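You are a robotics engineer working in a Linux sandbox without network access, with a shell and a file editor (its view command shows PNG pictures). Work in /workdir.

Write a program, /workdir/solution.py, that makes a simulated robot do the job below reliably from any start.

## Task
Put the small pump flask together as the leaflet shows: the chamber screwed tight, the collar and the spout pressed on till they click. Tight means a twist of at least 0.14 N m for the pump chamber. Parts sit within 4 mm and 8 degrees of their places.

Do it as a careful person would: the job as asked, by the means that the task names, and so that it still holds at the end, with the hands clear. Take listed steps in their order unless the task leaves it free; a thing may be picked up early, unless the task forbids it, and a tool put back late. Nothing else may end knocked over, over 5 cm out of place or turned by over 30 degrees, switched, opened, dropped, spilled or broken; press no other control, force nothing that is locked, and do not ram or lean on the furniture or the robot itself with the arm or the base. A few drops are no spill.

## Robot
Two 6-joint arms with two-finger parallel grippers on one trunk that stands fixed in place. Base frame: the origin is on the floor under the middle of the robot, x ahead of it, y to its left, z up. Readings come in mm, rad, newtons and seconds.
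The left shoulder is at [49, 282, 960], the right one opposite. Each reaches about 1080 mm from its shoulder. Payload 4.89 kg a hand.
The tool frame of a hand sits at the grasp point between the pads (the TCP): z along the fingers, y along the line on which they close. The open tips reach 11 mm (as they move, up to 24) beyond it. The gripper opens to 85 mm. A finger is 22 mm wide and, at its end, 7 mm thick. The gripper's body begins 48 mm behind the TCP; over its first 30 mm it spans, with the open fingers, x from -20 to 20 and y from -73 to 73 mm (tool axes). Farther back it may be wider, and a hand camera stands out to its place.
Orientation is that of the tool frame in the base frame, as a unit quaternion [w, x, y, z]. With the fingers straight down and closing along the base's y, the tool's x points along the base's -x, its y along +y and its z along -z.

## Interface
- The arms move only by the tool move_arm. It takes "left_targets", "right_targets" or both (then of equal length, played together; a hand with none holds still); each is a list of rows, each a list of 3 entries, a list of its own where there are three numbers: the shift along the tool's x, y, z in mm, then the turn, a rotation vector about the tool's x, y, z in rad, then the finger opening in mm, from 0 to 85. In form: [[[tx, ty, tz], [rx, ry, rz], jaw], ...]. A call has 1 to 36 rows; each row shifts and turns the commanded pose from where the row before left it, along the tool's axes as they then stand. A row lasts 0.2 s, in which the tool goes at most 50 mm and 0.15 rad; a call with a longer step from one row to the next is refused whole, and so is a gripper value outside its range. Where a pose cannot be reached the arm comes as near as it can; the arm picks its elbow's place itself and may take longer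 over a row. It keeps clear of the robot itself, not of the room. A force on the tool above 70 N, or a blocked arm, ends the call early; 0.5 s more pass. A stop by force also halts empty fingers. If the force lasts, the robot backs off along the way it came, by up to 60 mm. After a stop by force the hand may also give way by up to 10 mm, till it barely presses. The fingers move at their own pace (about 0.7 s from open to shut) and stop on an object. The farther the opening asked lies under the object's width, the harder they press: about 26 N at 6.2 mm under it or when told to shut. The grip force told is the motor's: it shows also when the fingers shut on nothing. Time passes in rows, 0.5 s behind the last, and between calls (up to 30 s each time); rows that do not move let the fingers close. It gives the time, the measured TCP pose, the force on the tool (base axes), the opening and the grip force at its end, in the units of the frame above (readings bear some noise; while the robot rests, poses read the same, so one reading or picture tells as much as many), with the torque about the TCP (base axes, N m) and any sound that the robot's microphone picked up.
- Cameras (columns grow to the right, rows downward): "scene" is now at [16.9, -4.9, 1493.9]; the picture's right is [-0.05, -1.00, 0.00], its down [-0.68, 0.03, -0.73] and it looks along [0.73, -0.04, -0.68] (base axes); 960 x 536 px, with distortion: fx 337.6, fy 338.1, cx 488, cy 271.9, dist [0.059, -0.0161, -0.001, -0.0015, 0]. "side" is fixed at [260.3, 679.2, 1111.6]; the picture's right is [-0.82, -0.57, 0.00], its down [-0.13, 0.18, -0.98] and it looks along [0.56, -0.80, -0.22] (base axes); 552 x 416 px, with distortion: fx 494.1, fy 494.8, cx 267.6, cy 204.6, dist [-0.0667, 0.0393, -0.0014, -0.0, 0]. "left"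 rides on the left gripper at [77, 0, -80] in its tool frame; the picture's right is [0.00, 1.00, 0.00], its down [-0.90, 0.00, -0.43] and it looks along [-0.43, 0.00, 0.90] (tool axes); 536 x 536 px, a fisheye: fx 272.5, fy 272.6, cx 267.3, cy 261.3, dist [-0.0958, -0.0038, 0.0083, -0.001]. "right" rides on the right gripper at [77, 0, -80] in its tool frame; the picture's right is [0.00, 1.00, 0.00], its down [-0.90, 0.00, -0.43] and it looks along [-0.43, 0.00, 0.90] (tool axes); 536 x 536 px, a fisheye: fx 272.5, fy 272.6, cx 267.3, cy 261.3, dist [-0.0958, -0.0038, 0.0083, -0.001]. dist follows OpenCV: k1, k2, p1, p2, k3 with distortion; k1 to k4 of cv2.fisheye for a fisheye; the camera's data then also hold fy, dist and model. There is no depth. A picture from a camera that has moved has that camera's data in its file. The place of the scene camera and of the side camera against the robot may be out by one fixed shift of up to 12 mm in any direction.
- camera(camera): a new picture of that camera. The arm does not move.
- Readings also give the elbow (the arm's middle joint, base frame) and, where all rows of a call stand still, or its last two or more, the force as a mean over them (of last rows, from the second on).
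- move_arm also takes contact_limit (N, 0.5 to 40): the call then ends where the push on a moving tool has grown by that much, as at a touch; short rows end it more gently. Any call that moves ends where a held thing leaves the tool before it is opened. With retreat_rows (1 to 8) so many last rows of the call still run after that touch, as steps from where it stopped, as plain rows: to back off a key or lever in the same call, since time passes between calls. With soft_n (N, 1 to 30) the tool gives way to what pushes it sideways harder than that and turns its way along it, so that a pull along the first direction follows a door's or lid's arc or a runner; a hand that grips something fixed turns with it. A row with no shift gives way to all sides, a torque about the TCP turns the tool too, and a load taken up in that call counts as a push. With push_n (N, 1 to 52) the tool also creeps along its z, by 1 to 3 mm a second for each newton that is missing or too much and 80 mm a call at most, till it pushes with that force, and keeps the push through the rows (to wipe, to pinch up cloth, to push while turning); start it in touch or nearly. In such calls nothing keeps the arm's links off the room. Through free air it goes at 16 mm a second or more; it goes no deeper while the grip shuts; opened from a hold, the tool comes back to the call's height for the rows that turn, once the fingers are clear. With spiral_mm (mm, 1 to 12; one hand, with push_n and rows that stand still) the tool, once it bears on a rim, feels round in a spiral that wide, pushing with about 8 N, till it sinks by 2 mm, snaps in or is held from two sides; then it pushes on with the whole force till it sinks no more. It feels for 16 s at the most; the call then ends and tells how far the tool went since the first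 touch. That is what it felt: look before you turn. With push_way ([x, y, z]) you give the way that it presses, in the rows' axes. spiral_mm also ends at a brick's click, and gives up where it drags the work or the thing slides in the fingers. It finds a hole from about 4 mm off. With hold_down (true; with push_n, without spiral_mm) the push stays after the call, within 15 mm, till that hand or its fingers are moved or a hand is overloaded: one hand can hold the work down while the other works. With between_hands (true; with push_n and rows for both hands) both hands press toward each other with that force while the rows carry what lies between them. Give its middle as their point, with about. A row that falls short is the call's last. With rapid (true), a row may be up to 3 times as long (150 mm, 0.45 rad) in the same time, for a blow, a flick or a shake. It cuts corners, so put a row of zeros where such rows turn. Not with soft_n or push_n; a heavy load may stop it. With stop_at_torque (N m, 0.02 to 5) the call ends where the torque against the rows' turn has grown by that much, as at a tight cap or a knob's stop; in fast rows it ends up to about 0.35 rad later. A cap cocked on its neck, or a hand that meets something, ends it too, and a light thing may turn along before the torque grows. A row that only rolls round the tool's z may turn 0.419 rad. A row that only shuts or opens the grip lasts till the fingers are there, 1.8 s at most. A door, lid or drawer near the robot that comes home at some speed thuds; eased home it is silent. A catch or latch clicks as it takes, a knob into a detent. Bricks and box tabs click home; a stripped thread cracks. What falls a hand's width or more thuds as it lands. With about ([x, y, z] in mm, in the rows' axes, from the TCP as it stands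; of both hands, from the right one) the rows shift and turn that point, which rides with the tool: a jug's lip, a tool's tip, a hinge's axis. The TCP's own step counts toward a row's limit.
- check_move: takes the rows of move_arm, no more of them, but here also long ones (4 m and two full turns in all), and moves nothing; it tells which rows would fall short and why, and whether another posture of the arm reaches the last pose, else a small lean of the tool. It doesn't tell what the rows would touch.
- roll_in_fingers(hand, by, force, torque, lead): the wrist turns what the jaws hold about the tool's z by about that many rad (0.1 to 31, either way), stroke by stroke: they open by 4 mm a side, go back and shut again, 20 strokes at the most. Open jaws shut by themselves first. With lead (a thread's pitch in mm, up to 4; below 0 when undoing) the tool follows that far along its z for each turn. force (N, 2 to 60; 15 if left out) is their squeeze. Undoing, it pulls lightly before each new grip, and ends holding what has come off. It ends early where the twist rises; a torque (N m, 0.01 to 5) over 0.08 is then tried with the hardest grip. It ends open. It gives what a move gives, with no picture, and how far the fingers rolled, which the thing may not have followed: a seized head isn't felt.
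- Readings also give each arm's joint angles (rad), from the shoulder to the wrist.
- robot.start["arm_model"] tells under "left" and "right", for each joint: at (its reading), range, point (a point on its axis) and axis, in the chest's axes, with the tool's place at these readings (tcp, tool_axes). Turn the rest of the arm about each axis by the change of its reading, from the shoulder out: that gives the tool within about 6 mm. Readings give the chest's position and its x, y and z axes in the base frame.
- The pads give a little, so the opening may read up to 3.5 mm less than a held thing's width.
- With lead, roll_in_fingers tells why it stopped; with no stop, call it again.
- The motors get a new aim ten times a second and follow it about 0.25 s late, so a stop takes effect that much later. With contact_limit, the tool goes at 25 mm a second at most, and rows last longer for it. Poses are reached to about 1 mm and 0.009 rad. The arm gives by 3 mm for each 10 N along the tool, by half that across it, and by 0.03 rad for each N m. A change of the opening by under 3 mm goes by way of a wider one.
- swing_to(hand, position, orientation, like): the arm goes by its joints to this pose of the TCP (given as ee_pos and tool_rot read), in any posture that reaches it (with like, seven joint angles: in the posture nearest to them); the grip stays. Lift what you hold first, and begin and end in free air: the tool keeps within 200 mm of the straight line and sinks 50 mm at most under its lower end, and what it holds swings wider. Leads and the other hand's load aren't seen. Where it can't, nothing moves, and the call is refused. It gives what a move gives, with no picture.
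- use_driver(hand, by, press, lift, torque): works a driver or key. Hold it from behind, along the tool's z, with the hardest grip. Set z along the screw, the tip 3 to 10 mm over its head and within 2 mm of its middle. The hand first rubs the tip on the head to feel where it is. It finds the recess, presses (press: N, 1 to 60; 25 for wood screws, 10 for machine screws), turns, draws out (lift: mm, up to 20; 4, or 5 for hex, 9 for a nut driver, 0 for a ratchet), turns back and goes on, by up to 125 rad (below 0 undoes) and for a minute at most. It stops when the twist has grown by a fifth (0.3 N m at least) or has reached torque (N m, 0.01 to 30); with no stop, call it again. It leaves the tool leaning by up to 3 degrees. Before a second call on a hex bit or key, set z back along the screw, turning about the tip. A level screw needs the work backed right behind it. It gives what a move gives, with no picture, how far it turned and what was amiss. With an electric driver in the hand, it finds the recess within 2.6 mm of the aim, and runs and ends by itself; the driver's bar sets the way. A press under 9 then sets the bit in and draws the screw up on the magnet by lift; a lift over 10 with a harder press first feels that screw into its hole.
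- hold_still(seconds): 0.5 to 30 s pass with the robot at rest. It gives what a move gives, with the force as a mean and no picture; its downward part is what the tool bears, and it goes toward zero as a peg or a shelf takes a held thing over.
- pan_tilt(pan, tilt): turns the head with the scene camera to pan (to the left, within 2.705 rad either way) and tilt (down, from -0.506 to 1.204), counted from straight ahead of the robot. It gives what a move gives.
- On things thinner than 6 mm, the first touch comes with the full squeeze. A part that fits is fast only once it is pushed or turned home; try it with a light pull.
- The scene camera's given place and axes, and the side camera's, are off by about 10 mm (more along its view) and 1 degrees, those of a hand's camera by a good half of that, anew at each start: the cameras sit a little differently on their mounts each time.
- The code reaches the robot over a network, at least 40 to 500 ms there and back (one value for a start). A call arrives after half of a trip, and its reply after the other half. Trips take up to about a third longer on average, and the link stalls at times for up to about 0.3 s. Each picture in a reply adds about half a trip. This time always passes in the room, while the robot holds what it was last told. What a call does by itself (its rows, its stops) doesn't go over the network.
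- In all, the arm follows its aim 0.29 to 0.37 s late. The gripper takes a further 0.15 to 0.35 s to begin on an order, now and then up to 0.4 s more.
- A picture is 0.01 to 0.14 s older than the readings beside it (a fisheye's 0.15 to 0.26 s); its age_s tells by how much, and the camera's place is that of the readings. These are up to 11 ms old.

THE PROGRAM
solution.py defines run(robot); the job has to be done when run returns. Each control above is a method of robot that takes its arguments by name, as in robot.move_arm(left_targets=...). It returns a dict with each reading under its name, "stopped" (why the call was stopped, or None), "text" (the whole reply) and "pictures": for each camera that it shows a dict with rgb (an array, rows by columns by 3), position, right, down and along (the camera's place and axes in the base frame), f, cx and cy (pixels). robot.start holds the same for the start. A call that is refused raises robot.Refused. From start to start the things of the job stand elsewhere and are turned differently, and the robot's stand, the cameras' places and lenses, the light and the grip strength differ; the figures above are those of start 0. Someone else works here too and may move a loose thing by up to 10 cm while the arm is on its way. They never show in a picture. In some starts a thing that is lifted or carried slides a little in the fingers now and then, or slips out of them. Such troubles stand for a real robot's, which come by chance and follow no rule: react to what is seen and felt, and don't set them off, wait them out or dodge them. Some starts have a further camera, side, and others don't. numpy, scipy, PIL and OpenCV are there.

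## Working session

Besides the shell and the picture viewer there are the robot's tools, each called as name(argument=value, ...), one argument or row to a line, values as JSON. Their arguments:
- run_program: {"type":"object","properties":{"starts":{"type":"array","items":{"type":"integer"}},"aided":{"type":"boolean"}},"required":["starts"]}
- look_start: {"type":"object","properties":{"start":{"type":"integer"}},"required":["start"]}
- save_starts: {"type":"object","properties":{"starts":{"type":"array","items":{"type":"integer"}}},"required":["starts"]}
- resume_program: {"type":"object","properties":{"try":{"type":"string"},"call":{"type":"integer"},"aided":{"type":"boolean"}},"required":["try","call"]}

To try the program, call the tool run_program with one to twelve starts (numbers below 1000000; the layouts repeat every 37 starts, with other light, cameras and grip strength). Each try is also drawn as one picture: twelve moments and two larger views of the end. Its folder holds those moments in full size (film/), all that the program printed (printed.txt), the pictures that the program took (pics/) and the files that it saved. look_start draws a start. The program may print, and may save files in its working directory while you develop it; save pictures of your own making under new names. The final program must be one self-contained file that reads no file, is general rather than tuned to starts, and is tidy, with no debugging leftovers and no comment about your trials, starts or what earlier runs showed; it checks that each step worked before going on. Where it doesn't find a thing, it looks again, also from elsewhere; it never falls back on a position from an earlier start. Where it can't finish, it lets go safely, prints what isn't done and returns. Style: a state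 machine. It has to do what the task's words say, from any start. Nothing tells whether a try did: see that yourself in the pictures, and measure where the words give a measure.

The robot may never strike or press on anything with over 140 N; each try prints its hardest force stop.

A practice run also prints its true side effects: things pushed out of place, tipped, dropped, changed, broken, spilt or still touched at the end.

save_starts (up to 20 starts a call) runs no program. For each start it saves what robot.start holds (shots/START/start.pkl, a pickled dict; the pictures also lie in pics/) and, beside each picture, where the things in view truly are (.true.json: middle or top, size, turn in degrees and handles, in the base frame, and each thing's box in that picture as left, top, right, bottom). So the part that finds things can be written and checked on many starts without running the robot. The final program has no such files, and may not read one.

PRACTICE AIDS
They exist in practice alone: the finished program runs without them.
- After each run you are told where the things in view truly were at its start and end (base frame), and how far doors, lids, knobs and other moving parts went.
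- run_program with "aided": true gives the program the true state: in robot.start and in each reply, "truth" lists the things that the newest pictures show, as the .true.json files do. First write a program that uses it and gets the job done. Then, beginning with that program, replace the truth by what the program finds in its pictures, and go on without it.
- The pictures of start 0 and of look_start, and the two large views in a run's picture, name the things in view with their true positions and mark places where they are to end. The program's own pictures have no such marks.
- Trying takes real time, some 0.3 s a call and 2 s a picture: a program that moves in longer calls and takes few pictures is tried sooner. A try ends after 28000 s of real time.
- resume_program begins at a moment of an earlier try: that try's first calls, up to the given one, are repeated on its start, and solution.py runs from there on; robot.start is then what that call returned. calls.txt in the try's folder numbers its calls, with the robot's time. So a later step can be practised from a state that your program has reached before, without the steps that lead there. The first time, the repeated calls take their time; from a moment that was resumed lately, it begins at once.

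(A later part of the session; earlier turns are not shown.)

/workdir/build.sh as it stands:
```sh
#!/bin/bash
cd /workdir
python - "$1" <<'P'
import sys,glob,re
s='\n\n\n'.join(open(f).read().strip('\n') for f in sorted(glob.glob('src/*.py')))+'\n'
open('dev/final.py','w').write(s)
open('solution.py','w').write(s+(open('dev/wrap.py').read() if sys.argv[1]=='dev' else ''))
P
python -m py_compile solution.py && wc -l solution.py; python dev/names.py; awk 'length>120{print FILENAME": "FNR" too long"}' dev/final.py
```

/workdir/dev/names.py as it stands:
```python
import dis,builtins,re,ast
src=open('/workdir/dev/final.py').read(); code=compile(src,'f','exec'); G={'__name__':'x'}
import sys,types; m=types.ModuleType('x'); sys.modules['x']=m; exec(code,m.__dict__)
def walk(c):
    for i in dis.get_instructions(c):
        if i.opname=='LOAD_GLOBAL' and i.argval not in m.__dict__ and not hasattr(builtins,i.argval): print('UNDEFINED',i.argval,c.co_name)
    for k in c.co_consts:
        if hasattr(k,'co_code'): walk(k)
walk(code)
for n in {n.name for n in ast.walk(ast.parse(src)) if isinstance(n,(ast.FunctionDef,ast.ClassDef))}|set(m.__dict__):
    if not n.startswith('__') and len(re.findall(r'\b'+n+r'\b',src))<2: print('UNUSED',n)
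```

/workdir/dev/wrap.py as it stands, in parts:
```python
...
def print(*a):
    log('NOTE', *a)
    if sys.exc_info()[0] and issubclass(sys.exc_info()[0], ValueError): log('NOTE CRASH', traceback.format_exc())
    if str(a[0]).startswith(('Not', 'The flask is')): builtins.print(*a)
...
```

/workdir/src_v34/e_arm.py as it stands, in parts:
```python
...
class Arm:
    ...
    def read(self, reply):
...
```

View /workdir/v/a.png

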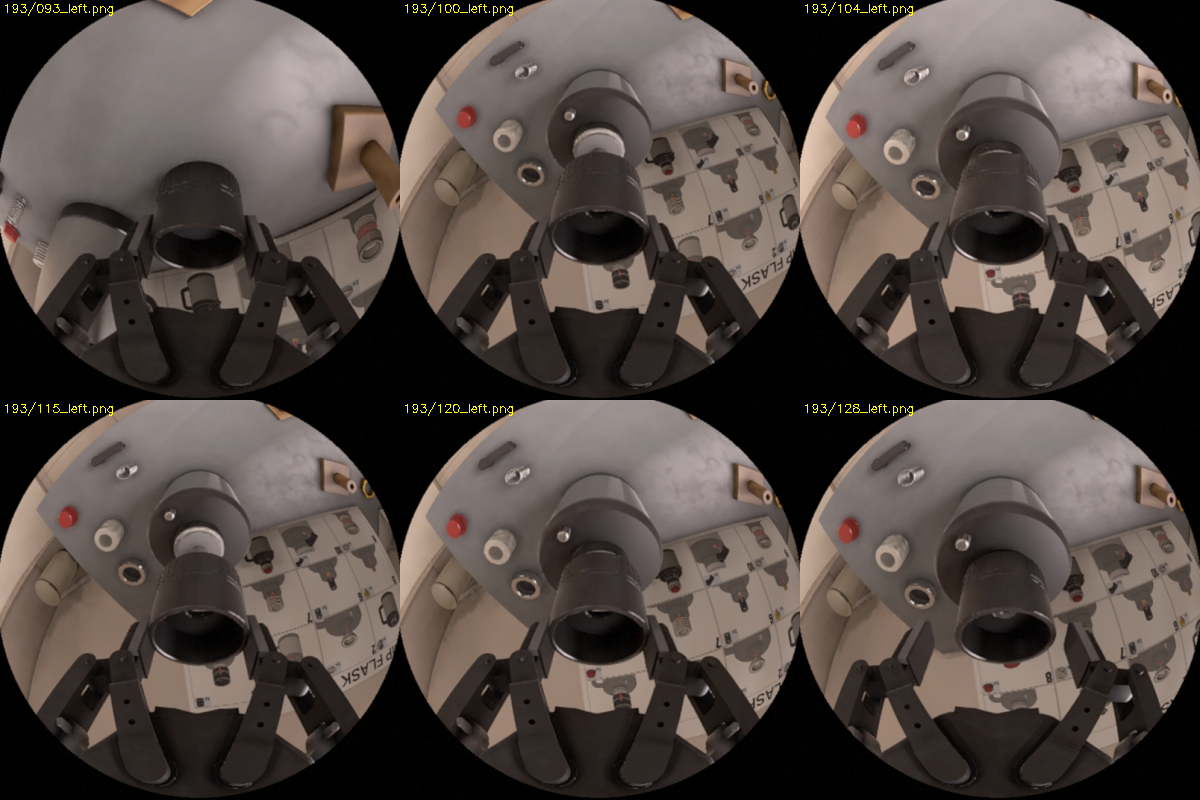

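```bash
cd /workdir && cat > dev/turns.py <<'P'
import glob,re,numpy as np,collections,sys
out=collections.defaultdict(list)
for f in sorted(glob.glob('runs/0*/log.txt')):
    if int(f.split('/')[1][:3])<int(sys.argv[1]): continue
    t=open(f).read()
    d=dict(re.findall(r'== check (siphon|chamber).*?flask yaw (-?[\d.]+)',t,re.S))
    if len(d)==2 and '== screw' in t:
        s=t[t.rindex('== screw'):]; s=s[:s.index('==',5)]
        last=s[s.rindex('stop_at'):].strip().split('\n')
        out[f.split('/')[1][:3]].append('%s:%d/%d/%d'%(f.split('start')[1].split('/')[0],abs(float(d['chamber'])-float(d['siphon'])),len(last)-3,s.count('torque grew')))
for k,v in out.items(): print(k,*v)
P
python dev/turns.py 18
```

```text
019 10:5/7/1 12:4/7/1 14:27/7/1 18:26/8/1 2:1/8/1
021 1:8/2/1 3:1/5/1
022 41:3/6/1 43:43/6/1 44:9/5/1 45:0/7/1 46:10/7/1 48:3/3/1 50:2/7/1 52:2/7/1 53:11/7/1 54:6/7/1 56:2/7/1
027 111:1/5/1 112:11/3/1 113:12/8/1 114:7/6/1 115:11/7/1 116:27/4/1 117:22/5/1 118:9/8/1 119:3/8/1 120:2/6/1 39:2/7/1 44:13/8/1
028 114:6/7/1 116:12/7/1 121:16/7/1 122:9/8/1 123:4/7/1 124:2/5/1 125:4/6/1 126:3/8/1 127:8/5/1 128:1/5/1 129:1/6/1 43:6/8/1
029 130:11/8/1 148:2/7/1 149:16/5/1 150:1/6/1 151:7/8/1 152:2/6/1 153:1/5/1 154:2/6/1 155:1/5/1 156:1/6/1 157:1/5/1 158:3/6/1
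032 159:4/6/1 160:1/5/1 161:6/7/1 162:2/7/1 163:4/5/1 164:2/6/1 165:14/8/1 166:2/6/1 167:14/8/1 185:4/7/1 186:7/7/1 187:3/8/1
```

```bash
cd /workdir && ./build.sh dev && df -h /workdir | tail -1
```

```text
1728 solution.py
/dev/vda        252G   13G   69G  16% /
```

run_program(
  starts=[200,201,202,203,204,222,223,224,225,226,227,228],
  aided=true,
)

```text
start 200: the program ran to its end; ended at 1822 s after 669 calls; force stops 0; side effects: pf button on the floor; picture: runs/035_start200/film.png
truly, at the start (base frame, mm): small pump flask middle [819.0, -8.0, 817.0], turned -89.0 degrees; neck gasket middle [696.0, 120.0, 747.0], turned -86.0 degrees; short siphon middle [856.0, 273.0, 827.0], turned -93.0 degrees; air valve middle [726.0, 204.0, 756.0], turned -72.0 degrees; pump spring middle [729.0, -59.0, 757.0], turned -74.0 degrees; pump bellows middle [830.0, -145.0, 760.0], turned -106.0 degrees; red plunger middle [722.0, -198.0, 752.0], turned -103.0 degrees; pump chamber middle [860.0, 121.0, 764.0], turned -112.0 degrees; top collar middle [917.0, -218.0, 751.0], turned -119.0 degrees; flask spout middle [687.0, 41.0, 751.0], turned -159.0 degrees; wooden valve holder middle [726.0, 204.0, 748.0], turned -72.0 degrees
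truly, at the end (base frame, mm): small pump flask middle [820.0, -8.0, 817.0], turned -92.0 degrees; neck gasket middle [821.0, 11.0, 891.0], turned -59.0 degrees; short siphon middle [821.0, 11.0, 843.0], turned -105.0 degrees; air valve middle [821.0, 11.0, 916.0], turned -80.0 degrees; pump spring middle [822.0, 11.0, 924.0], turned -73.0 degrees; pump bellows middle [821.0, 11.0, 926.0], turned -95.0 degrees; red plunger middle [617.0, -472.0, 12.0], turned -177.0 degrees; pump chamber middle [821.0, 11.0, 907.0], turned 107.0 degrees; top collar middle [917.0, -218.0, 751.0], turned -119.0 degrees; flask spout middle [687.0, 41.0, 751.0], turned -159.0 degrees; wooden valve holder middle [725.0, 205.0, 748.0], turned -72.0 degrees; new seal middle [780.0, 440.0, 744.0], turned 180.0 degrees; black thumb nut middle [745.0, 530.0, 747.0], turned 180.0 degrees; wooden siphon holder middle [856.0, 273.0, 770.0], turned -93.0 degrees
Not fitted: plunger, collar, spout

start 201: the program ran to its end; ended at 759 s after 330 calls; force stops 0; side effects: none; picture: runs/035_start201/film.png
truly, at the start (base frame, mm): small pump flask middle [838.0, -7.0, 817.0], turned -83.0 degrees; neck gasket middle [719.0, 143.0, 747.0], turned -79.0 degrees; short siphon middle [863.0, 253.0, 827.0], turned -79.0 degrees; air valve middle [705.0, 209.0, 756.0], turned -100.0 degrees; pump spring middle [808.0, -192.0, 757.0], turned -100.0 degrees; pump bellows middle [866.0, -147.0, 760.0], turned -91.0 degrees; red plunger middle [710.0, -204.0, 752.0], turned -119.0 degrees; pump chamber middle [824.0, 159.0, 764.0], turned -114.0 degrees; top collar middle [908.0, -233.0, 751.0], turned -83.0 degrees; flask spout middle [737.0, -39.0, 751.0], turned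 -168.0 degrees; wooden valve holder middle [705.0, 209.0, 748.0], turned -100.0 degrees; wooden siphon holder middle [863.0, 253.0, 770.0], turned -79.0 degrees; new seal middle [780.0, 440.0, 744.0], turned 180.0 degrees
truly, at the end (base frame, mm): small pump flask middle [836.0, -4.0, 817.0], turned -88.0 degrees; neck gasket middle [835.0, 15.0, 891.0], turned -57.0 degrees; short siphon middle [834.0, 15.0, 843.0], turned -103.0 degrees; air valve middle [834.0, 15.0, 916.0], turned -109.0 degrees; pump spring middle [835.0, 16.0, 924.0], turned -88.0 degrees; pump bellows middle [836.0, 15.0, 926.0], turned -82.0 degrees; red plunger middle [836.0, 15.0, 954.0], turned -109.0 degrees; pump chamber middle [835.0, 15.0, 907.0], turned 53.0 degrees; top collar middle [835.0, 15.0, 943.0], turned -68.0 degrees; flask spout middle [771.0, 12.0, 891.0], turned -86.0 degrees; wooden valve holder middle [705.0, 210.0, 748.0], turned -100.0 degrees; new seal middle [780.0, 440.0, 744.0], turned 180.0 degrees; black thumb nut middle [745.0, 530.0, 747.0], turned 180.0 degrees; wooden siphon holder middle [863.0, 253.0, 770.0], turned -79.0 degrees
The flask is together.

start 202: the program ran to its end; ended at 869 s after 343 calls; force stops 0; side effects: none; picture: runs/035_start202/film.png
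truly, at the start (base frame, mm): small pump flask middle [834.0, -9.0, 817.0], turned -101.0 degrees; neck gasket middle [720.0, 126.0, 747.0], turned -101.0 degrees; short siphon middle [847.0, 259.0, 827.0], turned -110.0 degrees; air valve middle [747.0, 255.0, 756.0], turned -92.0 degrees; pump spring middle [705.0, -117.0, 757.0], turned -74.0 degrees; pump bellows middle [840.0, -136.0, 760.0], turned -85.0 degrees; red plunger middle [707.0, -198.0, 752.0], turned -109.0 degrees; pump chamber middle [864.0, 135.0, 764.0], turned -83.0 degrees; top collar middle [841.0, -216.0, 751.0], turned -101.0 degrees; flask spout middle [698.0, 11.0, 751.0], turned 176.0 degrees; wooden valve holder middle [747.0, 255.0, 748.0], turned -92.0 degrees
truly, at the end (base frame, mm): small pump flask middle [833.0, -9.0, 817.0], turned -102.0 degrees; neck gasket middle [836.0, 9.0, 891.0], turned -108.0 degrees; short siphon middle [836.0, 9.0, 843.0], turned -136.0 degrees; air valve middle [836.0, 9.0, 916.0], turned -105.0 degrees; pump spring middle [837.0, 8.0, 924.0], turned -74.0 degrees; pump bellows middle [837.0, 9.0, 926.0], turned -94.0 degrees; red plunger middle [837.0, 9.0, 954.0], turned -98.0 degrees; pump chamber middle [836.0, 9.0, 907.0], turned 100.0 degrees; top collar middle [836.0, 9.0, 943.0], turned -90.0 degrees; flask spout middle [774.0, 22.0, 891.0], turned -103.0 degrees; wooden valve holder middle [747.0, 256.0, 748.0], turned -92.0 degrees; new seal middle [780.0, 440.0, 744.0], turned 180.0 degrees; black thumb nut middle [745.0, 530.0, 747.0], turned 180.0 degrees; wooden siphon holder middle [847.0, 260.0, 770.0], turned -110.0 degrees
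The flask is together.

start 203: the program ran to its end; ended at 927 s after 407 calls; force stops 0; side effects: none; picture: runs/035_start203/film.png
truly, at the start (base frame, mm): small pump flask middle [887.0, 1.0, 817.0], turned -83.0 degrees; neck gasket middle [776.0, 71.0, 747.0], turned -83.0 degrees; short siphon middle [876.0, 250.0, 827.0], turned -104.0 degrees; air valve middle [789.0, 187.0, 756.0], turned -85.0 degrees; pump spring middle [785.0, -103.0, 757.0], turned -106.0 degrees; pump bellows middle [822.0, -169.0, 760.0], turned -103.0 degrees; red plunger middle [747.0, -239.0, 752.0], turned -108.0 degrees; pump chamber middle [883.0, 138.0, 764.0], turned -126.0 degrees; top collar middle [903.0, -231.0, 751.0], turned -95.0 degrees; flask spout middle [711.0, -5.0, 751.0], turned 178.0 degrees; wooden valve holder middle [789.0, 187.0, 748.0], turned -85.0 degrees
truly, at the end (base frame, mm): small pump flask middle [886.0, 2.0, 817.0], turned -82.0 degrees; neck gasket middle [883.0, 20.0, 891.0], turned -81.0 degrees; short siphon middle [883.0, 20.0, 843.0], turned -119.0 degrees; air valve middle [883.0, 20.0, 916.0], turned -93.0 degrees; pump spring middle [882.0, 20.0, 924.0], turned -104.0 degrees; pump bellows middle [883.0, 20.0, 926.0], turned -94.0 degrees; red plunger middle [884.0, 20.0, 954.0], turned -95.0 degrees; pump chamber middle [883.0, 20.0, 907.0], turned 61.0 degrees; top collar middle [883.0, 20.0, 943.0], turned -80.0 degrees; flask spout middle [820.0, 10.0, 891.0], turned -81.0 degrees; new seal middle [780.0, 440.0, 744.0], turned 180.0 degrees; wooden valve holder middle [789.0, 187.0, 748.0], turned -84.0 degrees; black thumb nut middle [745.0, 530.0, 747.0], turned 180.0 degrees; wooden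 siphon holder middle [876.0, 250.0, 770.0], turned -104.0 degrees
The flask is together.

start 204: the program ran to its end; ended at 671 s after 316 calls; force stops 0; side effects: none; picture: runs/035_start204/film.png
truly, at the start (base frame, mm): small pump flask middle [872.0, -5.0, 817.0], turned -84.0 degrees; neck gasket middle [755.0, 74.0, 747.0], turned -95.0 degrees; short siphon middle [856.0, 257.0, 827.0], turned -124.0 degrees; air valve middle [700.0, 201.0, 756.0], turned -113.0 degrees; pump spring middle [721.0, -144.0, 757.0], turned -62.0 degrees; pump bellows middle [825.0, -182.0, 760.0], turned -74.0 degrees; red plunger middle [743.0, -233.0, 752.0], turned -61.0 degrees; pump chamber middle [853.0, 131.0, 764.0], turned -56.0 degrees; top collar middle [953.0, -212.0, 751.0], turned -121.0 degrees; flask spout middle [703.0, -5.0, 751.0], turned 172.0 degrees; wooden valve holder middle [700.0, 201.0, 748.0], turned -113.0 degrees
truly, at the end (base frame, mm): small pump flask middle [871.0, -5.0, 817.0], turned -86.0 degrees; neck gasket middle [869.0, 13.0, 891.0], turned -98.0 degrees; short siphon middle [869.0, 13.0, 843.0], turned -138.0 degrees; air valve middle [869.0, 13.0, 916.0], turned -121.0 degrees; pump spring middle [868.0, 13.0, 924.0], turned -49.0 degrees; pump bellows middle [869.0, 12.0, 926.0], turned -64.0 degrees; red plunger middle [869.0, 12.0, 954.0], turned -50.0 degrees; pump chamber middle [870.0, 13.0, 907.0], turned 130.0 degrees; top collar middle [870.0, 13.0, 943.0], turned -102.0 degrees; flask spout middle [806.0, 8.0, 891.0], turned -84.0 degrees; wooden valve holder middle [700.0, 201.0, 748.0], turned -113.0 degrees; new seal middle [780.0, 440.0, 744.0], turned 180.0 degrees; black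 thumb nut middle [745.0, 530.0, 747.0], turned 180.0 degrees; wooden siphon holder middle [856.0, 257.0, 770.0], turned -124.0 degrees
The flask is together.

start 222: the program ran to its end; ended at 750 s after 311 calls; force stops 0; side effects: none; picture: runs/035_start222/film.png
truly, at the start (base frame, mm): small pump flask middle [844.0, -4.0, 817.0], turned -101.0 degrees; neck gasket middle [710.0, 123.0, 747.0], turned -116.0 degrees; short siphon middle [855.0, 241.0, 827.0], turned -97.0 degrees; air valve middle [774.0, 205.0, 756.0], turned -95.0 degrees; pump spring middle [679.0, -138.0, 757.0], turned -105.0 degrees; pump bellows middle [796.0, -146.0, 760.0], turned -105.0 degrees; red plunger middle [719.0, -222.0, 752.0], turned -112.0 degrees; pump chamber middle [866.0, 147.0, 764.0], turned -83.0 degrees; top collar middle [906.0, -231.0, 751.0], turned -118.0 degrees; flask spout middle [716.0, -47.0, 751.0], turned -168.0 degrees
truly, at the end (base frame, mm): small pump flask middle [840.0, -8.0, 817.0], turned -114.0 degrees; neck gasket middle [847.0, 9.0, 891.0], turned -141.0 degrees; short siphon middle [847.0, 9.0, 843.0], turned -116.0 degrees; air valve middle [847.0, 9.0, 916.0], turned -105.0 degrees; pump spring middle [847.0, 8.0, 924.0], turned -101.0 degrees; pump bellows middle [847.0, 9.0, 926.0], turned -97.0 degrees; red plunger middle [847.0, 9.0, 954.0], turned -100.0 degrees; pump chamber middle [848.0, 9.0, 907.0], turned 91.0 degrees; top collar middle [848.0, 9.0, 943.0], turned -101.0 degrees; flask spout middle [789.0, 35.0, 891.0], turned -113.0 degrees; new seal middle [780.0, 440.0, 744.0], turned 180.0 degrees; wooden valve holder middle [774.0, 205.0, 748.0], turned -95.0 degrees; black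 thumb nut middle [745.0, 530.0, 747.0], turned 180.0 degrees; wooden siphon holder middle [855.0, 241.0, 770.0], turned -97.0 degrees
The flask is together.

start 223: the program ran to its end; ended at 722 s after 313 calls; force stops 0; side effects: none; picture: runs/035_start223/film.png
truly, at the start (base frame, mm): small pump flask middle [873.0, -5.0, 817.0], turned -99.0 degrees; neck gasket middle [745.0, 95.0, 747.0], turned -123.0 degrees; short siphon middle [867.0, 223.0, 827.0], turned -84.0 degrees; air valve middle [693.0, 186.0, 756.0], turned -84.0 degrees; pump spring middle [712.0, -88.0, 757.0], turned -61.0 degrees; pump bellows middle [808.0, -150.0, 760.0], turned -89.0 degrees; red plunger middle [736.0, -223.0, 752.0], turned -88.0 degrees; pump chamber middle [832.0, 138.0, 764.0], turned -93.0 degrees; top collar middle [897.0, -198.0, 751.0], turned -54.0 degrees; flask spout middle [703.0, 9.0, 751.0], turned -151.0 degrees; wooden valve holder middle [693.0, 186.0, 748.0], turned -84.0 degrees
truly, at the end (base frame, mm): small pump flask middle [872.0, -4.0, 817.0], turned -101.0 degrees; neck gasket middle [876.0, 14.0, 891.0], turned -126.0 degrees; short siphon middle [876.0, 13.0, 843.0], turned -97.0 degrees; air valve middle [876.0, 13.0, 916.0], turned -88.0 degrees; pump spring middle [877.0, 13.0, 924.0], turned -59.0 degrees; pump bellows middle [876.0, 14.0, 926.0], turned -81.0 degrees; red plunger middle [876.0, 14.0, 954.0], turned -77.0 degrees; pump chamber middle [876.0, 14.0, 907.0], turned 81.0 degrees; top collar middle [876.0, 14.0, 943.0], turned -41.0 degrees; flask spout middle [813.0, 27.0, 891.0], turned -102.0 degrees; wooden valve holder middle [693.0, 186.0, 748.0], turned -84.0 degrees;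 new seal middle [780.0, 440.0, 744.0], turned 180.0 degrees; black thumb nut middle [745.0, 530.0, 747.0], turned -180.0 degrees; wooden siphon holder middle [867.0, 223.0, 770.0], turned -84.0 degrees
The flask is together.

start 224: the program ran to its end; ended at 1731 s after 643 calls; force stops 0; side effects: pf button on the floor; picture: runs/035_start224/film.png
truly, at the start (base frame, mm): small pump flask middle [819.0, -9.0, 817.0], turned -79.0 degrees; neck gasket middle [707.0, 100.0, 747.0], turned -98.0 degrees; short siphon middle [840.0, 269.0, 827.0], turned -88.0 degrees; air valve middle [743.0, 235.0, 756.0], turned -87.0 degrees; pump spring middle [818.0, -229.0, 757.0], turned -72.0 degrees; pump bellows middle [836.0, -156.0, 760.0], turned -100.0 degrees; red plunger middle [729.0, -225.0, 752.0], turned -75.0 degrees; pump chamber middle [851.0, 166.0, 764.0], turned -124.0 degrees; top collar middle [948.0, -175.0, 751.0], turned -94.0 degrees; flask spout middle [707.0, 23.0, 751.0], turned -159.0 degrees; wooden valve holder middle [743.0, 235.0, 748.0], turned -87.0 degrees; wooden siphon holder middle [840.0, 269.0, 770.0], turned -88.0 degrees
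truly, at the end (base frame, mm): small pump flask middle [819.0, -10.0, 817.0], turned -81.0 degrees; neck gasket middle [816.0, 9.0, 891.0], turned -73.0 degrees; short siphon middle [816.0, 9.0, 843.0], turned -107.0 degrees; air valve middle [815.0, 9.0, 916.0], turned -103.0 degrees; pump spring middle [817.0, 8.0, 924.0], turned -56.0 degrees; pump bellows middle [817.0, 10.0, 926.0], turned -90.0 degrees; red plunger middle [434.0, -437.0, 22.0], turned 54.0 degrees; pump chamber middle [816.0, 9.0, 907.0], turned 43.0 degrees; top collar middle [948.0, -175.0, 751.0], turned -94.0 degrees; flask spout middle [707.0, 23.0, 751.0], turned -159.0 degrees; wooden valve holder middle [743.0, 235.0, 748.0], turned -87.0 degrees; new seal middle [780.0, 440.0, 744.0], turned 180.0 degrees; wooden siphon holder middle [840.0, 269.0, 770.0], turned -88.0 degrees; black thumb nut middle [745.0, 530.0, 747.0], turned 180.0 degrees; brass ring nut middle [920.0, 380.0, 746.0], turned 180.0 degrees
Not fitted: plunger, collar, spout

start 225: the program ran to its end; ended at 804 s after 340 calls; force stops 0; side effects: none; picture: runs/035_start225/film.png
truly, at the start (base frame, mm): small pump flask middle [815.0, -11.0, 817.0], turned -97.0 degrees; neck gasket middle [764.0, 110.0, 747.0], turned -89.0 degrees; short siphon middle [875.0, 264.0, 827.0], turned -65.0 degrees; air valve middle [748.0, 208.0, 756.0], turned -106.0 degrees; pump spring middle [695.0, -94.0, 757.0], turned -60.0 degrees; pump bellows middle [854.0, -131.0, 760.0], turned -93.0 degrees; red plunger middle [700.0, -227.0, 752.0], turned -92.0 degrees; pump chamber middle [904.0, 154.0, 764.0], turned -76.0 degrees; top collar middle [875.0, -207.0, 751.0], turned -92.0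 degrees; flask spout middle [698.0, 6.0, 751.0], turned -153.0 degrees; wooden valve holder middle [748.0, 208.0, 748.0], turned -106.0 degrees
truly, at the end (base frame, mm): small pump flask middle [816.0, -11.0, 817.0], turned -97.0 degrees; neck gasket middle [818.0, 7.0, 891.0], turned -90.0 degrees; short siphon middle [818.0, 8.0, 843.0], turned -83.0 degrees; air valve middle [818.0, 7.0, 916.0], turned -117.0 degrees; pump spring middle [818.0, 7.0, 924.0], turned -57.0 degrees; pump bellows middle [818.0, 8.0, 926.0], turned -133.0 degrees; red plunger middle [818.0, 8.0, 954.0], turned -79.0 degrees; pump chamber middle [818.0, 8.0, 907.0], turned 92.0 degrees; top collar middle [818.0, 8.0, 943.0], turned -77.0 degrees; flask spout middle [755.0, 17.0, 891.0], turned -100.0 degrees; wooden valve holder middle [748.0, 207.0, 748.0], turned -106.0 degrees; new seal middle [780.0, 440.0, 744.0], turned 180.0 degrees; black thumb nut middle [745.0, 530.0, 747.0], turned -180.0 degrees; wooden siphon holder middle [875.0, 264.0, 770.0], turned -65.0 degrees
The flask is together.

start 226: the program ran to its end; ended at 730 s after 343 calls; force stops 0; side effects: none; picture: runs/035_start226/film.png
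truly, at the start (base frame, mm): small pump flask middle [869.0, -2.0, 817.0], turned -88.0 degrees; neck gasket middle [743.0, 55.0, 747.0], turned -75.0 degrees; short siphon middle [840.0, 227.0, 827.0], turned -82.0 degrees; air valve middle [728.0, 245.0, 756.0], turned -100.0 degrees; pump spring middle [743.0, -126.0, 757.0], turned -60.0 degrees; pump bellows middle [811.0, -139.0, 760.0], turned -81.0 degrees; red plunger middle [705.0, -206.0, 752.0], turned -125.0 degrees; pump chamber middle [871.0, 129.0, 764.0], turned -112.0 degrees; top collar middle [920.0, -200.0, 751.0], turned -108.0 degrees; flask spout middle [695.0, -25.0, 751.0], turned -172.0 degrees; wooden valve holder middle [728.0, 245.0, 748.0], turned -100.0 degrees
truly, at the end (base frame, mm): small pump flask middle [865.0, 2.0, 817.0], turned -98.0 degrees; neck gasket middle [868.0, 21.0, 891.0], turned -79.0 degrees; short siphon middle [868.0, 21.0, 843.0], turned -103.0 degrees; air valve middle [867.0, 21.0, 916.0], turned -110.0 degrees; pump spring middle [868.0, 20.0, 924.0], turned -55.0 degrees; pump bellows middle [868.0, 21.0, 926.0], turned -72.0 degrees; red plunger middle [868.0, 20.0, 954.0], turned -115.0 degrees; pump chamber middle [868.0, 21.0, 907.0], turned 85.0 degrees; top collar middle [868.0, 21.0, 943.0], turned -110.0 degrees; flask spout middle [805.0, 29.0, 891.0], turned -98.0 degrees; wooden valve holder middle [728.0, 245.0, 748.0], turned -100.0 degrees; new seal middle [780.0, 440.0, 744.0], turned 180.0 degrees; black thumb nut middle [745.0, 530.0, 747.0], turned 180.0 degrees; wooden siphon holder middle [840.0, 227.0, 770.0], turned -82.0 degrees
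The flask is together.

start 227: the program ran to its end; ended at 811 s after 337 calls; force stops 0; side effects: none; picture: runs/035_start227/film.png
truly, at the start (base frame, mm): small pump flask middle [813.0, -14.0, 817.0], turned -92.0 degrees; neck gasket middle [706.0, 122.0, 747.0], turned -76.0 degrees; short siphon middle [868.0, 229.0, 827.0], turned -122.0 degrees; air valve middle [708.0, 228.0, 756.0], turned -120.0 degrees; pump spring middle [710.0, -126.0, 757.0], turned -99.0 degrees; pump bellows middle [811.0, -168.0, 760.0], turned -59.0 degrees; red plunger middle [702.0, -211.0, 752.0], turned -79.0 degrees; pump chamber middle [866.0, 120.0, 764.0], turned -100.0 degrees; top collar middle [916.0, -196.0, 751.0], turned -81.0 degrees; flask spout middle [692.0, 34.0, 751.0], turned -174.0 degrees; wooden valve holder middle [708.0, 228.0, 748.0], turned -120.0 degrees
truly, at the end (base frame, mm): small pump flask middle [815.0, -15.0, 817.0], turned -97.0 degrees; neck gasket middle [817.0, 3.0, 891.0], turned -85.0 degrees; short siphon middle [817.0, 3.0, 843.0], turned -143.0 degrees; air valve middle [817.0, 4.0, 916.0], turned -132.0 degrees; pump spring middle [818.0, 4.0, 924.0], turned -94.0 degrees; pump bellows middle [817.0, 3.0, 926.0], turned -127.0 degrees; red plunger middle [817.0, 4.0, 954.0], turned -68.0 degrees; pump chamber middle [817.0, 4.0, 907.0], turned 114.0 degrees; top collar middle [817.0, 4.0, 943.0], turned -68.0 degrees; flask spout middle [754.0, 11.0, 891.0], turned -96.0 degrees; wooden valve holder middle [708.0, 228.0, 748.0], turned -120.0 degrees; new seal middle [780.0, 440.0, 744.0], turned 180.0 degrees; black thumb nut middle [745.0, 530.0, 747.0], turned 180.0 degrees; wooden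 siphon holder middle [868.0, 229.0, 770.0], turned -122.0 degrees
The flask is together.

start 228: the program ran to its end; ended at 668 s after 316 calls; force stops 0; side effects: none; picture: runs/035_start228/film.png
truly, at the start (base frame, mm): small pump flask middle [868.0, 3.0, 817.0], turned -85.0 degrees; neck gasket middle [744.0, 107.0, 747.0], turned -66.0 degrees; short siphon middle [878.0, 261.0, 827.0], turned -105.0 degrees; air valve middle [782.0, 201.0, 756.0], turned -111.0 degrees; pump spring middle [695.0, -157.0, 757.0], turned -80.0 degrees; pump bellows middle [809.0, -141.0, 760.0], turned -83.0 degrees; red plunger middle [736.0, -242.0, 752.0], turned -106.0 degrees; pump chamber middle [873.0, 163.0, 764.0], turned -110.0 degrees; top collar middle [907.0, -133.0, 751.0], turned -86.0 degrees; flask spout middle [717.0, -44.0, 751.0], turned -141.0 degrees; wooden valve holder middle [782.0, 201.0, 748.0], turned -111.0 degrees; new seal middle [780.0, 440.0, 744.0], turned 180.0 degrees; wooden siphon holder middle [878.0, 261.0, 770.0], turned -105.0 degrees; black thumb nut middle [745.0, 530.0, 747.0], turned 180.0 degrees; brass ring nut middle [920.0, 380.0, 746.0], turned 180.0 degrees
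truly, at the end (base frame, mm): small pump flask middle [862.0, 2.0, 817.0], turned -94.0 degrees; neck gasket middle [864.0, 21.0, 891.0], turned -71.0 degrees; short siphon middle [864.0, 21.0, 843.0], turned -130.0 degrees; air valve middle [865.0, 21.0, 916.0], turned -120.0 degrees; pump spring middle [863.0, 20.0, 924.0], turned -72.0 degrees; pump bellows middle [864.0, 20.0, 926.0], turned -73.0 degrees; red plunger middle [864.0, 21.0, 954.0], turned -92.0 degrees; pump chamber middle [864.0, 21.0, 907.0], turned 55.0 degrees; top collar middle [864.0, 21.0, 943.0], turned -91.0 degrees; flask spout middle [800.0, 25.0, 891.0], turned -94.0 degrees; new seal middle [780.0, 440.0, 744.0], turned 180.0 degrees; wooden valve holder middle [782.0, 201.0, 748.0], turned -111.0 degrees; black thumb nut middle [745.0, 530.0, 747.0], turned 180.0 degrees; wooden siphon holder middle [878.0, 261.0, 770.0], turned -105.0 degrees
The flask is together.
```

```bash
cd /workdir && for f in runs/035_*/log.txt; do echo "--$f"; grep NOTE $f | cut -c1-150 | uniq | head -6; done; for s in 200 224; do echo; grep -B14 -m1 "NOTE plunger" runs/035_start$s/log.txt | cut -c1-190; done; cat dev/slips.py
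```

```text
--runs/035_start200/log.txt
NOTE plunger: it slipped out of the fingers
NOTE plunger: it does not lie where it was looked for
NOTE plunger: it is not on the flask
NOTE plunger: it slipped out of the fingers
NOTE plunger: it does not lie where it was looked for
NOTE plunger: it is not on the flask
--runs/035_start201/log.txt
NOTE The flask is together.
--runs/035_start202/log.txt
NOTE bellows: it slipped out of the fingers
NOTE The flask is together.
--runs/035_start203/log.txt
NOTE gasket: it did not go in
NOTE [748] MOVED spout [711.0, -5.0, 751.0] 178.0 -> [771.0, -19.0, 751.0] 177.0 0
NOTE spout: it has moved
NOTE The flask is together.
--runs/035_start204/log.txt
NOTE The flask is together.
--runs/035_start222/log.txt
NOTE The flask is together.
--runs/035_start223/log.txt
NOTE The flask is together.
--runs/035_start224/log.txt
NOTE plunger: it slipped out of the fingers
NOTE plunger: it does not lie where it was looked for
NOTE plunger: it is not on the flask
NOTE plunger: it does not lie where it was looked for
NOTE plunger: it is not on the flask
NOTE plunger: it does not lie where it was looked for
--runs/035_start225/log.txt
NOTE bellows: it slipped out of the fingers
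NOTE The flask is together.
--runs/035_start226/log.txt
NOTE [561] MOVED collar [920.0, -200.0, 751.0] -108.0 -> [903.0, -143.0, 751.0] -105.0 0
NOTE collar: the collar is not where it was
NOTE The flask is together.
--runs/035_start227/log.txt
NOTE [498] MOVED bellows [811.0, -168.0, 760.0] -59.0 -> [874.0, -103.0, 760.0] -61.0 0
NOTE bellows: the bellows is not where it was
NOTE The flask is together.
--runs/035_start228/log.txt
NOTE The flask is together.

  #238 pic 054_plunger_descend
     seek plunger 0.65 [ 722.5 -198.   740. ] y0 
   -> flask err [0.5 0.2 0. ] y-1 plunger err [0.5 0.  0. ] cpu 0
== grasp plunger @238
  #239 [595] r 8r contact [716.8, -200.3, 803.7] y18 p20 F [-0.   0.1 -0.5] Tz 0.01 w 54.3  
  #240 [598] r 13r contact [716.5, -201.3, 772.9] y18 p20 F [ 0.3  0.1 -0.1] Tz 0.0 w 54.3  
  #241 [601] r 3r  [716.6, -202.2, 772.9] y18 p20 F [-0.1 -0.3 -0.2] Tz 0.0 w 39.8  
  #242 pic 055_plunger_grasp
  #243 [604] r 7r  [717.2, -202.3, 787.9] y18 p20 F [-0.  -0.  -0.4] Tz 0.01 w 39.8  
  #244 [606] r 5r  [716.3, -201.2, 833.8] y18 p20 F [ 0.3 -0.2 -0.1] Tz -0.01 w 39.8  
   -> flask err [0.5 0.2 0. ] y-1 plunger err [-0.3  0.2 -0.1] cpu 0
== carry plunger @244
  #246 [609] r 10r  [717.5, -201.6, 931.1] y18 p20 F [ 0.3 -0.7  0. ] Tz 0.0 w 0.0 the held thing left the tool; the comman 
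   -> flask err [0.5 0.2 0. ] y-1 cpu 0
NOTE plunger: it slipped out of the fingers

  #235 pic 054_plunger_descend
     seek plunger 0.84 [ 728.3 -224.5  740. ] y-0 
   -> flask err [0.1 0.7 0. ] y-2 plunger err [-0.7  0.5  0. ] cpu 0
== grasp plunger @235
  #236 [544] r 7r contact [722.8, -226.5, 803.0] y16 p20 F [ 0.1  0.1 -0.2] Tz 0.0 w 54.6  
  #237 [547] r 12r contact [721.9, -226.5, 772.9] y16 p20 F [-0.1 -0.1  0.1] Tz 0.03 w 54.6  
  #238 [550] r 3r  [721.9, -226.5, 773.0] y16 p20 F [-0.  -0.   0.2] Tz 0.02 w 39.7  
  #239 pic 055_plunger_grasp
  #240 [552] r 7r  [721.9, -226.3, 787.8] y16 p20 F [0.  0.  0.3] Tz -0.01 w 39.7  
  #241 [554] r 5r  [721.5, -226.3, 833.1] y16 p20 F [0.2 0.6 0.3] Tz 0.0 w 39.7  
   -> flask err [0.1 0.7 0. ] y-2 plunger err [ 0.4 -0.3  0.1] cpu 0
== carry plunger @241
  #243 [558] r 10r  [721.4, -227.2, 987.8] y16 p20 F [ 0.7  0.8 -0.2] Tz 0.02 w 0.1 the held thing left the tool; the comman {'heard': 'thud, thud'}
   -> flask err [0.1 0.7 0. ] y-2 cpu 0
NOTE plunger: it slipped out of the fingers
import glob,re,sys
for f in sorted(glob.glob('runs/0*/log.txt')):
    if f[5:8]<sys.argv[1]: continue
    L=open(f).read().split('\n')
    for i,l in enumerate(L):
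        if 'it slipped' in l:
            n=l.split()[1][:-1]
            at=[x for x in L[i-4:i] if x.startswith('  #') and '] y' in x][-1]
            st=[x for x in L[:i] if x.startswith('==')][-1].split()[1]
            t=next((re.search(r'TRUE (\[.*?\]) tilt (\d+)',x) for x in L[i:i+400] if re.search(r'TRUE (\[.*?\]) tilt',x)),None)
            print(f[5:-8],n,st,re.search(r'\[[-\d.]+, .*?\]',at)[0],'->',t and t.groups(), 'LOST' if any(x.startswith('NOTE Not fitted: '+n) for x in L) else '')
```

```bash
cd /workdir && python dev/slips.py 015; grep -v '^  #' runs/035_start200/log.txt | awk '/NOTE plunger: it slipped/{c++} c>=1' | grep -v seek | cut -c1-230 | head -48; grep -B8 "NOTE plunger: it slipped" runs/035_start200/log.txt | tail -9 | cut -c1-190
```

```text
017_start13 collar grasp [888.2, -228.9, 788.9] -> None 
017_start18 collar carry [889.8, -87.6, 1027.5] -> None LOST
017_start19 spout carry [725.1, -2.8, 1033.4] -> None LOST
019_start7 gasket carry [713.8, 10.5, 963.7] -> None LOST
021_start1 gasket grasp [867.7, 9.7, 926.8] -> None 
021_start4 spring set_down [705.9, 140.5, 965.9] -> None 
021_start4 valve grasp [720.5, 247.6, 958.4] -> None 
021_start7 spring grasp [720.4, -114.4, 972.1] -> None 
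022_start39 siphon grasp [833.0, 270.3, 972.5] -> None LOST
022_start44 spout set_down [775.2, -14.2, 990.2] -> None LOST
023_start87 spring carry [744.3, -93.4, 979.7] -> ('[748.0, -92.0, 757.0]', '0') 
023_start87 bellows set_down [806.8, -166.6, 974.4] -> ('[767.0, -247.0, 752.0]', '0') 
023_start87 collar grasp [879.9, -228.6, 961.6] -> ('[894.0, -229.0, 751.0]', '0') 
023_start87 spout grasp [730.2, -2.4, 970.8] -> ('[748.0, 6.0, 751.0]', '0') 
023_start87 valve grasp [699.7, 272.5, 828.8] -> ('[729.0, 192.0, 756.0]', '0') 
027_start111 siphon grasp [848.8, 242.3, 927.1] -> ('[856.0, 239.0, 827.0]', '3') 
027_start112 plunger carry [731.6, -224.7, 952.7] -> ('[782.0, -175.0, 752.0]', '180') 
027_start115 plunger carry [700.7, -209.3, 925.9] -> ('[696.0, -215.0, 752.0]', '0') 
027_start39 spring grasp [811.2, -231.1, 845.0] -> ('[816.0, -262.0, 752.0]', '90') 
028_start121 collar carry [853.7, -226.9, 1025.2] -> ('[-76.0, -455.0, 11.0]', '180') LOST
029_start130 siphon grasp [849.0, 258.6, 927.3] -> ('[856.0, 256.0, 827.0]', '0') 
029_start130 bellows carry [819.1, -186.5, 974.7] -> ('[824.0, -184.0, 760.0]', '0') 
029_start150 gasket carry [703.4, 106.0, 935.3] -> ('[801.0, 119.0, 747.0]', '0') 
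029_start153 plunger carry [695.5, -215.5, 987.3] -> ('[695.0, -212.0, 752.0]', '0') 
029_start155 siphon grasp [884.6, 234.9, 928.2] -> ('[895.0, 234.0, 827.0]', '2') 
029_start155 spring carry [841.5, -28.8, 1012.4] -> ('[725.0, -82.0, 752.0]', '90') 
029_start155 collar carry [905.1, -27.7, 1025.5] -> ('[492.0, -162.0, 11.0]', '180') LOST
029_start158 collar carry [838.4, -24.2, 1025.4] -> ('[1002.0, -137.0, 751.0]', '180') LOST
031_start158 spout carry [718.8, -19.0, 1037.1] -> ('[687.0, -155.0, 750.0]', '90') 
032_start164 spout grasp [732.5, -40.0, 828.0] -> ('[752.0, -36.0, 750.0]', '90') 
032_start185 spout carry [718.6, -56.1, 1028.3] -> ('[759.0, 10.0, 750.0]', '90') LOST
032_start187 valve carry [795.1, 57.8, 1001.7] -> ('[782.0, 217.0, 747.0]', '90') 
032_start187 spout carry [711.3, 20.7, 938.0] -> ('[715.0, 11.0, 751.0]', '0') 
033_start185 spout set_down [702.1, -134.9, 978.9] -> ('[680.0, -127.0, 750.0]', '90') 
035_start200 plunger carry [717.5, -201.6, 931.1] -> ('[862.0, -225.0, 762.0]', '105') LOST
035_start200 plunger set_down [736.7, -231.4, 1014.0] -> ('[617.0, -472.0, 12.0]', '180') LOST
035_start202 bellows grasp [834.6, -140.8, 847.0] -> ('[840.0, -137.0, 760.0]', '0') 
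035_start224 plunger carry [721.4, -227.2, 987.8] -> ('[434.0, -437.0, 22.0]', '104') LOST
035_start225 bellows carry [850.6, -137.4, 978.6] -> ('[851.0, -131.0, 760.0]', '0') 
NOTE plunger: it slipped out of the fingers
== recover plunger @246
== examine plunger @248
   -> flask err [0.5 0.2 0. ] y-1 TRUE [862.0, -225.0, 762.0] tilt 105 cpu 2
NOTE plunger: it does not lie where it was looked for
== recover plunger @263
== inspect plunger @264
== check plunger @266
NOTE plunger: it is not on the flask
   -> flask err [0.3 0.9 0. ] y-1 TRUE [  41.4 -235.5   -8. ] 105 flask yaw -92.0 cpu 0
== survey plunger @267
   -> flask err [-0.  0.  0.] y1 collar err [-0.   0.2  0. ] spout err [0.5 0.3 0. ] y-0 cpu 13
   mounts [-1.3  0.6  0.3 -0.4 -0.1  0.2] [ 2.7 -1.6 -2.  -0.4 -0.2 -0.1] leaflet (array([967.5, 127.5, 740. ]), 0)
== examine plunger @284
   -> flask err [-0.  0.  0.] y1 plunger err [  4.2 -11.   32.9] tilt 105 TRUE [862.0, -225.0, 762.0] tilt 105 cpu 2
== approach plunger @299
   plan right [ 861.6 -225.3  779.8] y24 p-0 cost 194 goal [ 786.1 -221.8  764.9] y24 [-0.9 -0.4 -0.2]
   -> flask err [-0.  0.  0.] y1 plunger err [  4.2 -11.   32.9] tilt 105 cpu 0
== descend plunger @302
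   -> flask err [-0.  0.  0.] y1 plunger err [  4.2 -11.   32.9] tilt 105 cpu 0
== grasp plunger @304
   -> flask err [-0.  0.  0.] y1 plunger err [  5.7 -11.2  28. ] tilt 90 cpu 0
== carry plunger @310
   -> flask err [-0.  0.  0.] y1 plunger err [  5.7 -11.2  28. ] tilt 90 cpu 0
== set_down plunger @310
   -> flask err [-0.  0.  0.] y1 plunger err [13.1  5.2 32.9] tilt 105 cpu 0
== examine plunger @317
   -> flask err [-0.  0.  0.] y1 plunger err [10.2  4.2 32.9] tilt 105 TRUE [773.0, -227.0, 762.0] tilt 105 cpu 1
== approach plunger @332
   plan right [ 760.3 -232.4  774.8] y23 p20 cost 167 goal [ 771.1 -221.8  764.9] y23 [-0.9 -0.4 -0.2]
   -> flask err [-0.  0.  0.] y1 plunger err [10.2  4.2 32.9] tilt 105 cpu 0
== descend plunger @354
   -> flask err [-0.  0.  0.] y1 plunger err [10.2  4.2 32.9] tilt 105 cpu 0
== grasp plunger @356
   -> flask err [-0.  0.  0.] y1 plunger err [10.9  4.5 33. ] tilt 105 cpu 0
== carry plunger @362
   -> flask err [-0.  0.  0.] y1 plunger err [10.9  4.5 33. ] tilt 105 cpu 0
== set_down plunger @362
   -> flask err [-0.  0.  0.] y1 plunger err [10.1  3.2 31.9] tilt 104 cpu 0
== examine plunger @369
   -> flask err [-0.  0.  0.] y1 plunger err [10.9  4.8 31.9] tilt 104 TRUE [761.0, -225.0, 762.0] tilt 104 cpu 2
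== approach plunger @384
   plan right [ 749.4 -230.6  774.8] y25 p20 cost 165 goal [ 756.1 -221.7  764.9] y25 [-0.9 -0.4 -0.2]
   -> flask err [-0.  0.  0.] y1 plunger err [10.9  4.8 31.9] tilt 104 cpu 0
== descend plunger @407
   -> flask err [-0.  0.  0.] y1 plunger err [10.9  4.8 31.9] tilt 104 cpu 0
== grasp plunger @409
   -> flask err [-0.  0.  0.] y1 plunger err [10.   4.4 32.7] tilt 105 cpu 0
  #448 [1160] r 5r  [727.4, -236.4, 829.8] y-153 p55 F [ 0.   0.  -0.6] Tz -0.04 w 39.4  
   -> flask err [-0.  0.  0.] y1 plunger err [10.7  5.9 32.4] tilt 105 cpu 0
== carry plunger @448
   -> flask err [-0.  0.  0.] y1 plunger err [10.7  5.9 32.4] tilt 105 cpu 0
== set_down plunger @448
  #449 [1163] r 10r  [728.2, -236.2, 1013.2] y-153 p55 F [-0.9 -0.9  0.2] Tz 0.01 w 39.4  
  #450 [1166] r 27r  [736.7, -231.4, 1014.0] y-82 p46 F [-1.1 -0.1 -0.5] Tz -0.01 w 0.0 the held thing left the tool; the comman {'heard': 'thud, thud, thud'}
   -> flask err [-0.  0.  0.] y1 cpu 0
NOTE plunger: it slipped out of the fingers
```

```bash
cd /workdir && awk '/== approach plunger @332/,/== descend plunger @354/' runs/035_start200/log.txt | cut -c1-200 | head -12; grep -B12 "== approach plunger @332" runs/035_start200/log.txt | cut -c1-150 | grep "#"; grep "plan " runs/035_start200/log.txt | tail -3; echo; grep -h "check " runs/02[789]*/log.txt runs/03*/log.txt | grep '^  #' | sed 's/^  #[0-9]* //' | sed 's/[0-9.]\+/N/g' | sort | uniq -c | sort -rn | head
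```

```text
== approach plunger @332
  #333 check right hand would fall short: row 3, 4, 5 (row 3: joint 6 at its end (1 is at the shoulder); short by 29.0 mm a
  #334 check right hand would fall short: row 3, 4, 5 (row 3: joint 6 at its end (1 is at the shoulder); short by 26.0 mm a
  #335 check right hand would fall short: row 3, 4, 5 (row 3: joint 6 at its end (1 is at the shoulder); short by 29.0 mm a
  #336 check right hand would fall short: row 3, 4, 5 (row 3: joint 6 at its end (1 is at the shoulder); short by 26.0 mm a
  #337 check right hand would fall short: row 3, 4, 5 (row 3: joint 6 at its end (1 is at the shoulder); short by 29.0 mm a
  #338 check right hand would fall short: row 3, 4, 5 (row 3: joint 6 at its end (1 is at the shoulder); short by 26.0 mm a
  #339 check right hand would fall short: row 3, 4, 5 (row 3: joint 6 at its end (1 is at the shoulder); short by 26.0 mm a
  #340 check right hand would fall short: row 3, 4, 5 (row 3: joint 6 at its end (1 is at the shoulder); short by 29.0 mm a
  #341 check right hand would fall short: row 3, 4, 5 (row 3: joint 6 at its end (1 is at the shoulder); short by 26.0 mm a
  #342 check right hand would fall short: row 3, 4, 5 (row 3: joint 6 at its end (1 is at the shoulder); short by 29.0 mm a
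  #343 check right hand would fall short: row 3, 4, 5 (row 3: joint 6 at its end (1 is at the shoulder); short by 26.0 mm a
  #325 [873] r 36r contact [781.8, -224.0, 828.7] y15 p45 F [0.3 0.4 0.2] Tz -0.03 w 85.2  
  #326 [875] r 5r contact [782.0, -223.5, 813.5] y15 p45 F [ 0.5 -0.1  0.2] Tz 0.03 w 85.2  
  #327 pic 073_plunger_examine
  #328 [878] r 10r  [781.5, -223.6, 1004.6] y15 p45 F [0.4 0.6 0.2] Tz 0.03 w 85.2  
  #329 [882] r 13r  [780.4, -225.2, 1006.3] y65 p45 F [-0.2 -0.1 -0.2] Tz 0.0 w 85.2  
  #330 [890] r 36r contact [780.1, -223.5, 829.6] y65 p45 F [ 0.5  0.3 -0.3] Tz -0.01 w 85.2  
  #331 [892] r 5r contact [781.3, -222.5, 814.3] y65 p45 F [0.1 0.1 0.1] Tz 0.02 w 85.2  
  #332 pic 074_plunger_examine
   plan right [ 760.3 -232.4  774.8] y23 p20 cost 167 goal [ 771.1 -221.8  764.9] y23 [-0.9 -0.4 -0.2]
   plan right [ 749.4 -230.6  774.8] y25 p20 cost 165 goal [ 756.1 -221.7  764.9] y25 [-0.9 -0.4 -0.2]
   plan right [ 728.1 -236.5  769.1] y-154 p-55 cost 11 goal [ 749.8 -224.6  740. ] y26 [0.2 0.1 1. ]

     36 check right hand would fall short: row N, N, N (row N: joint N at its end (N is at the shoulder); short by N mm a
      3 check right hand would fall short: row N, N, N, N (row N: joint N at its end (N is at the shoulder); short by N m
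      1 check left hand would fall short: row N, N (row N: joint N at its end (N is at the shoulder); short by N mm and N
```

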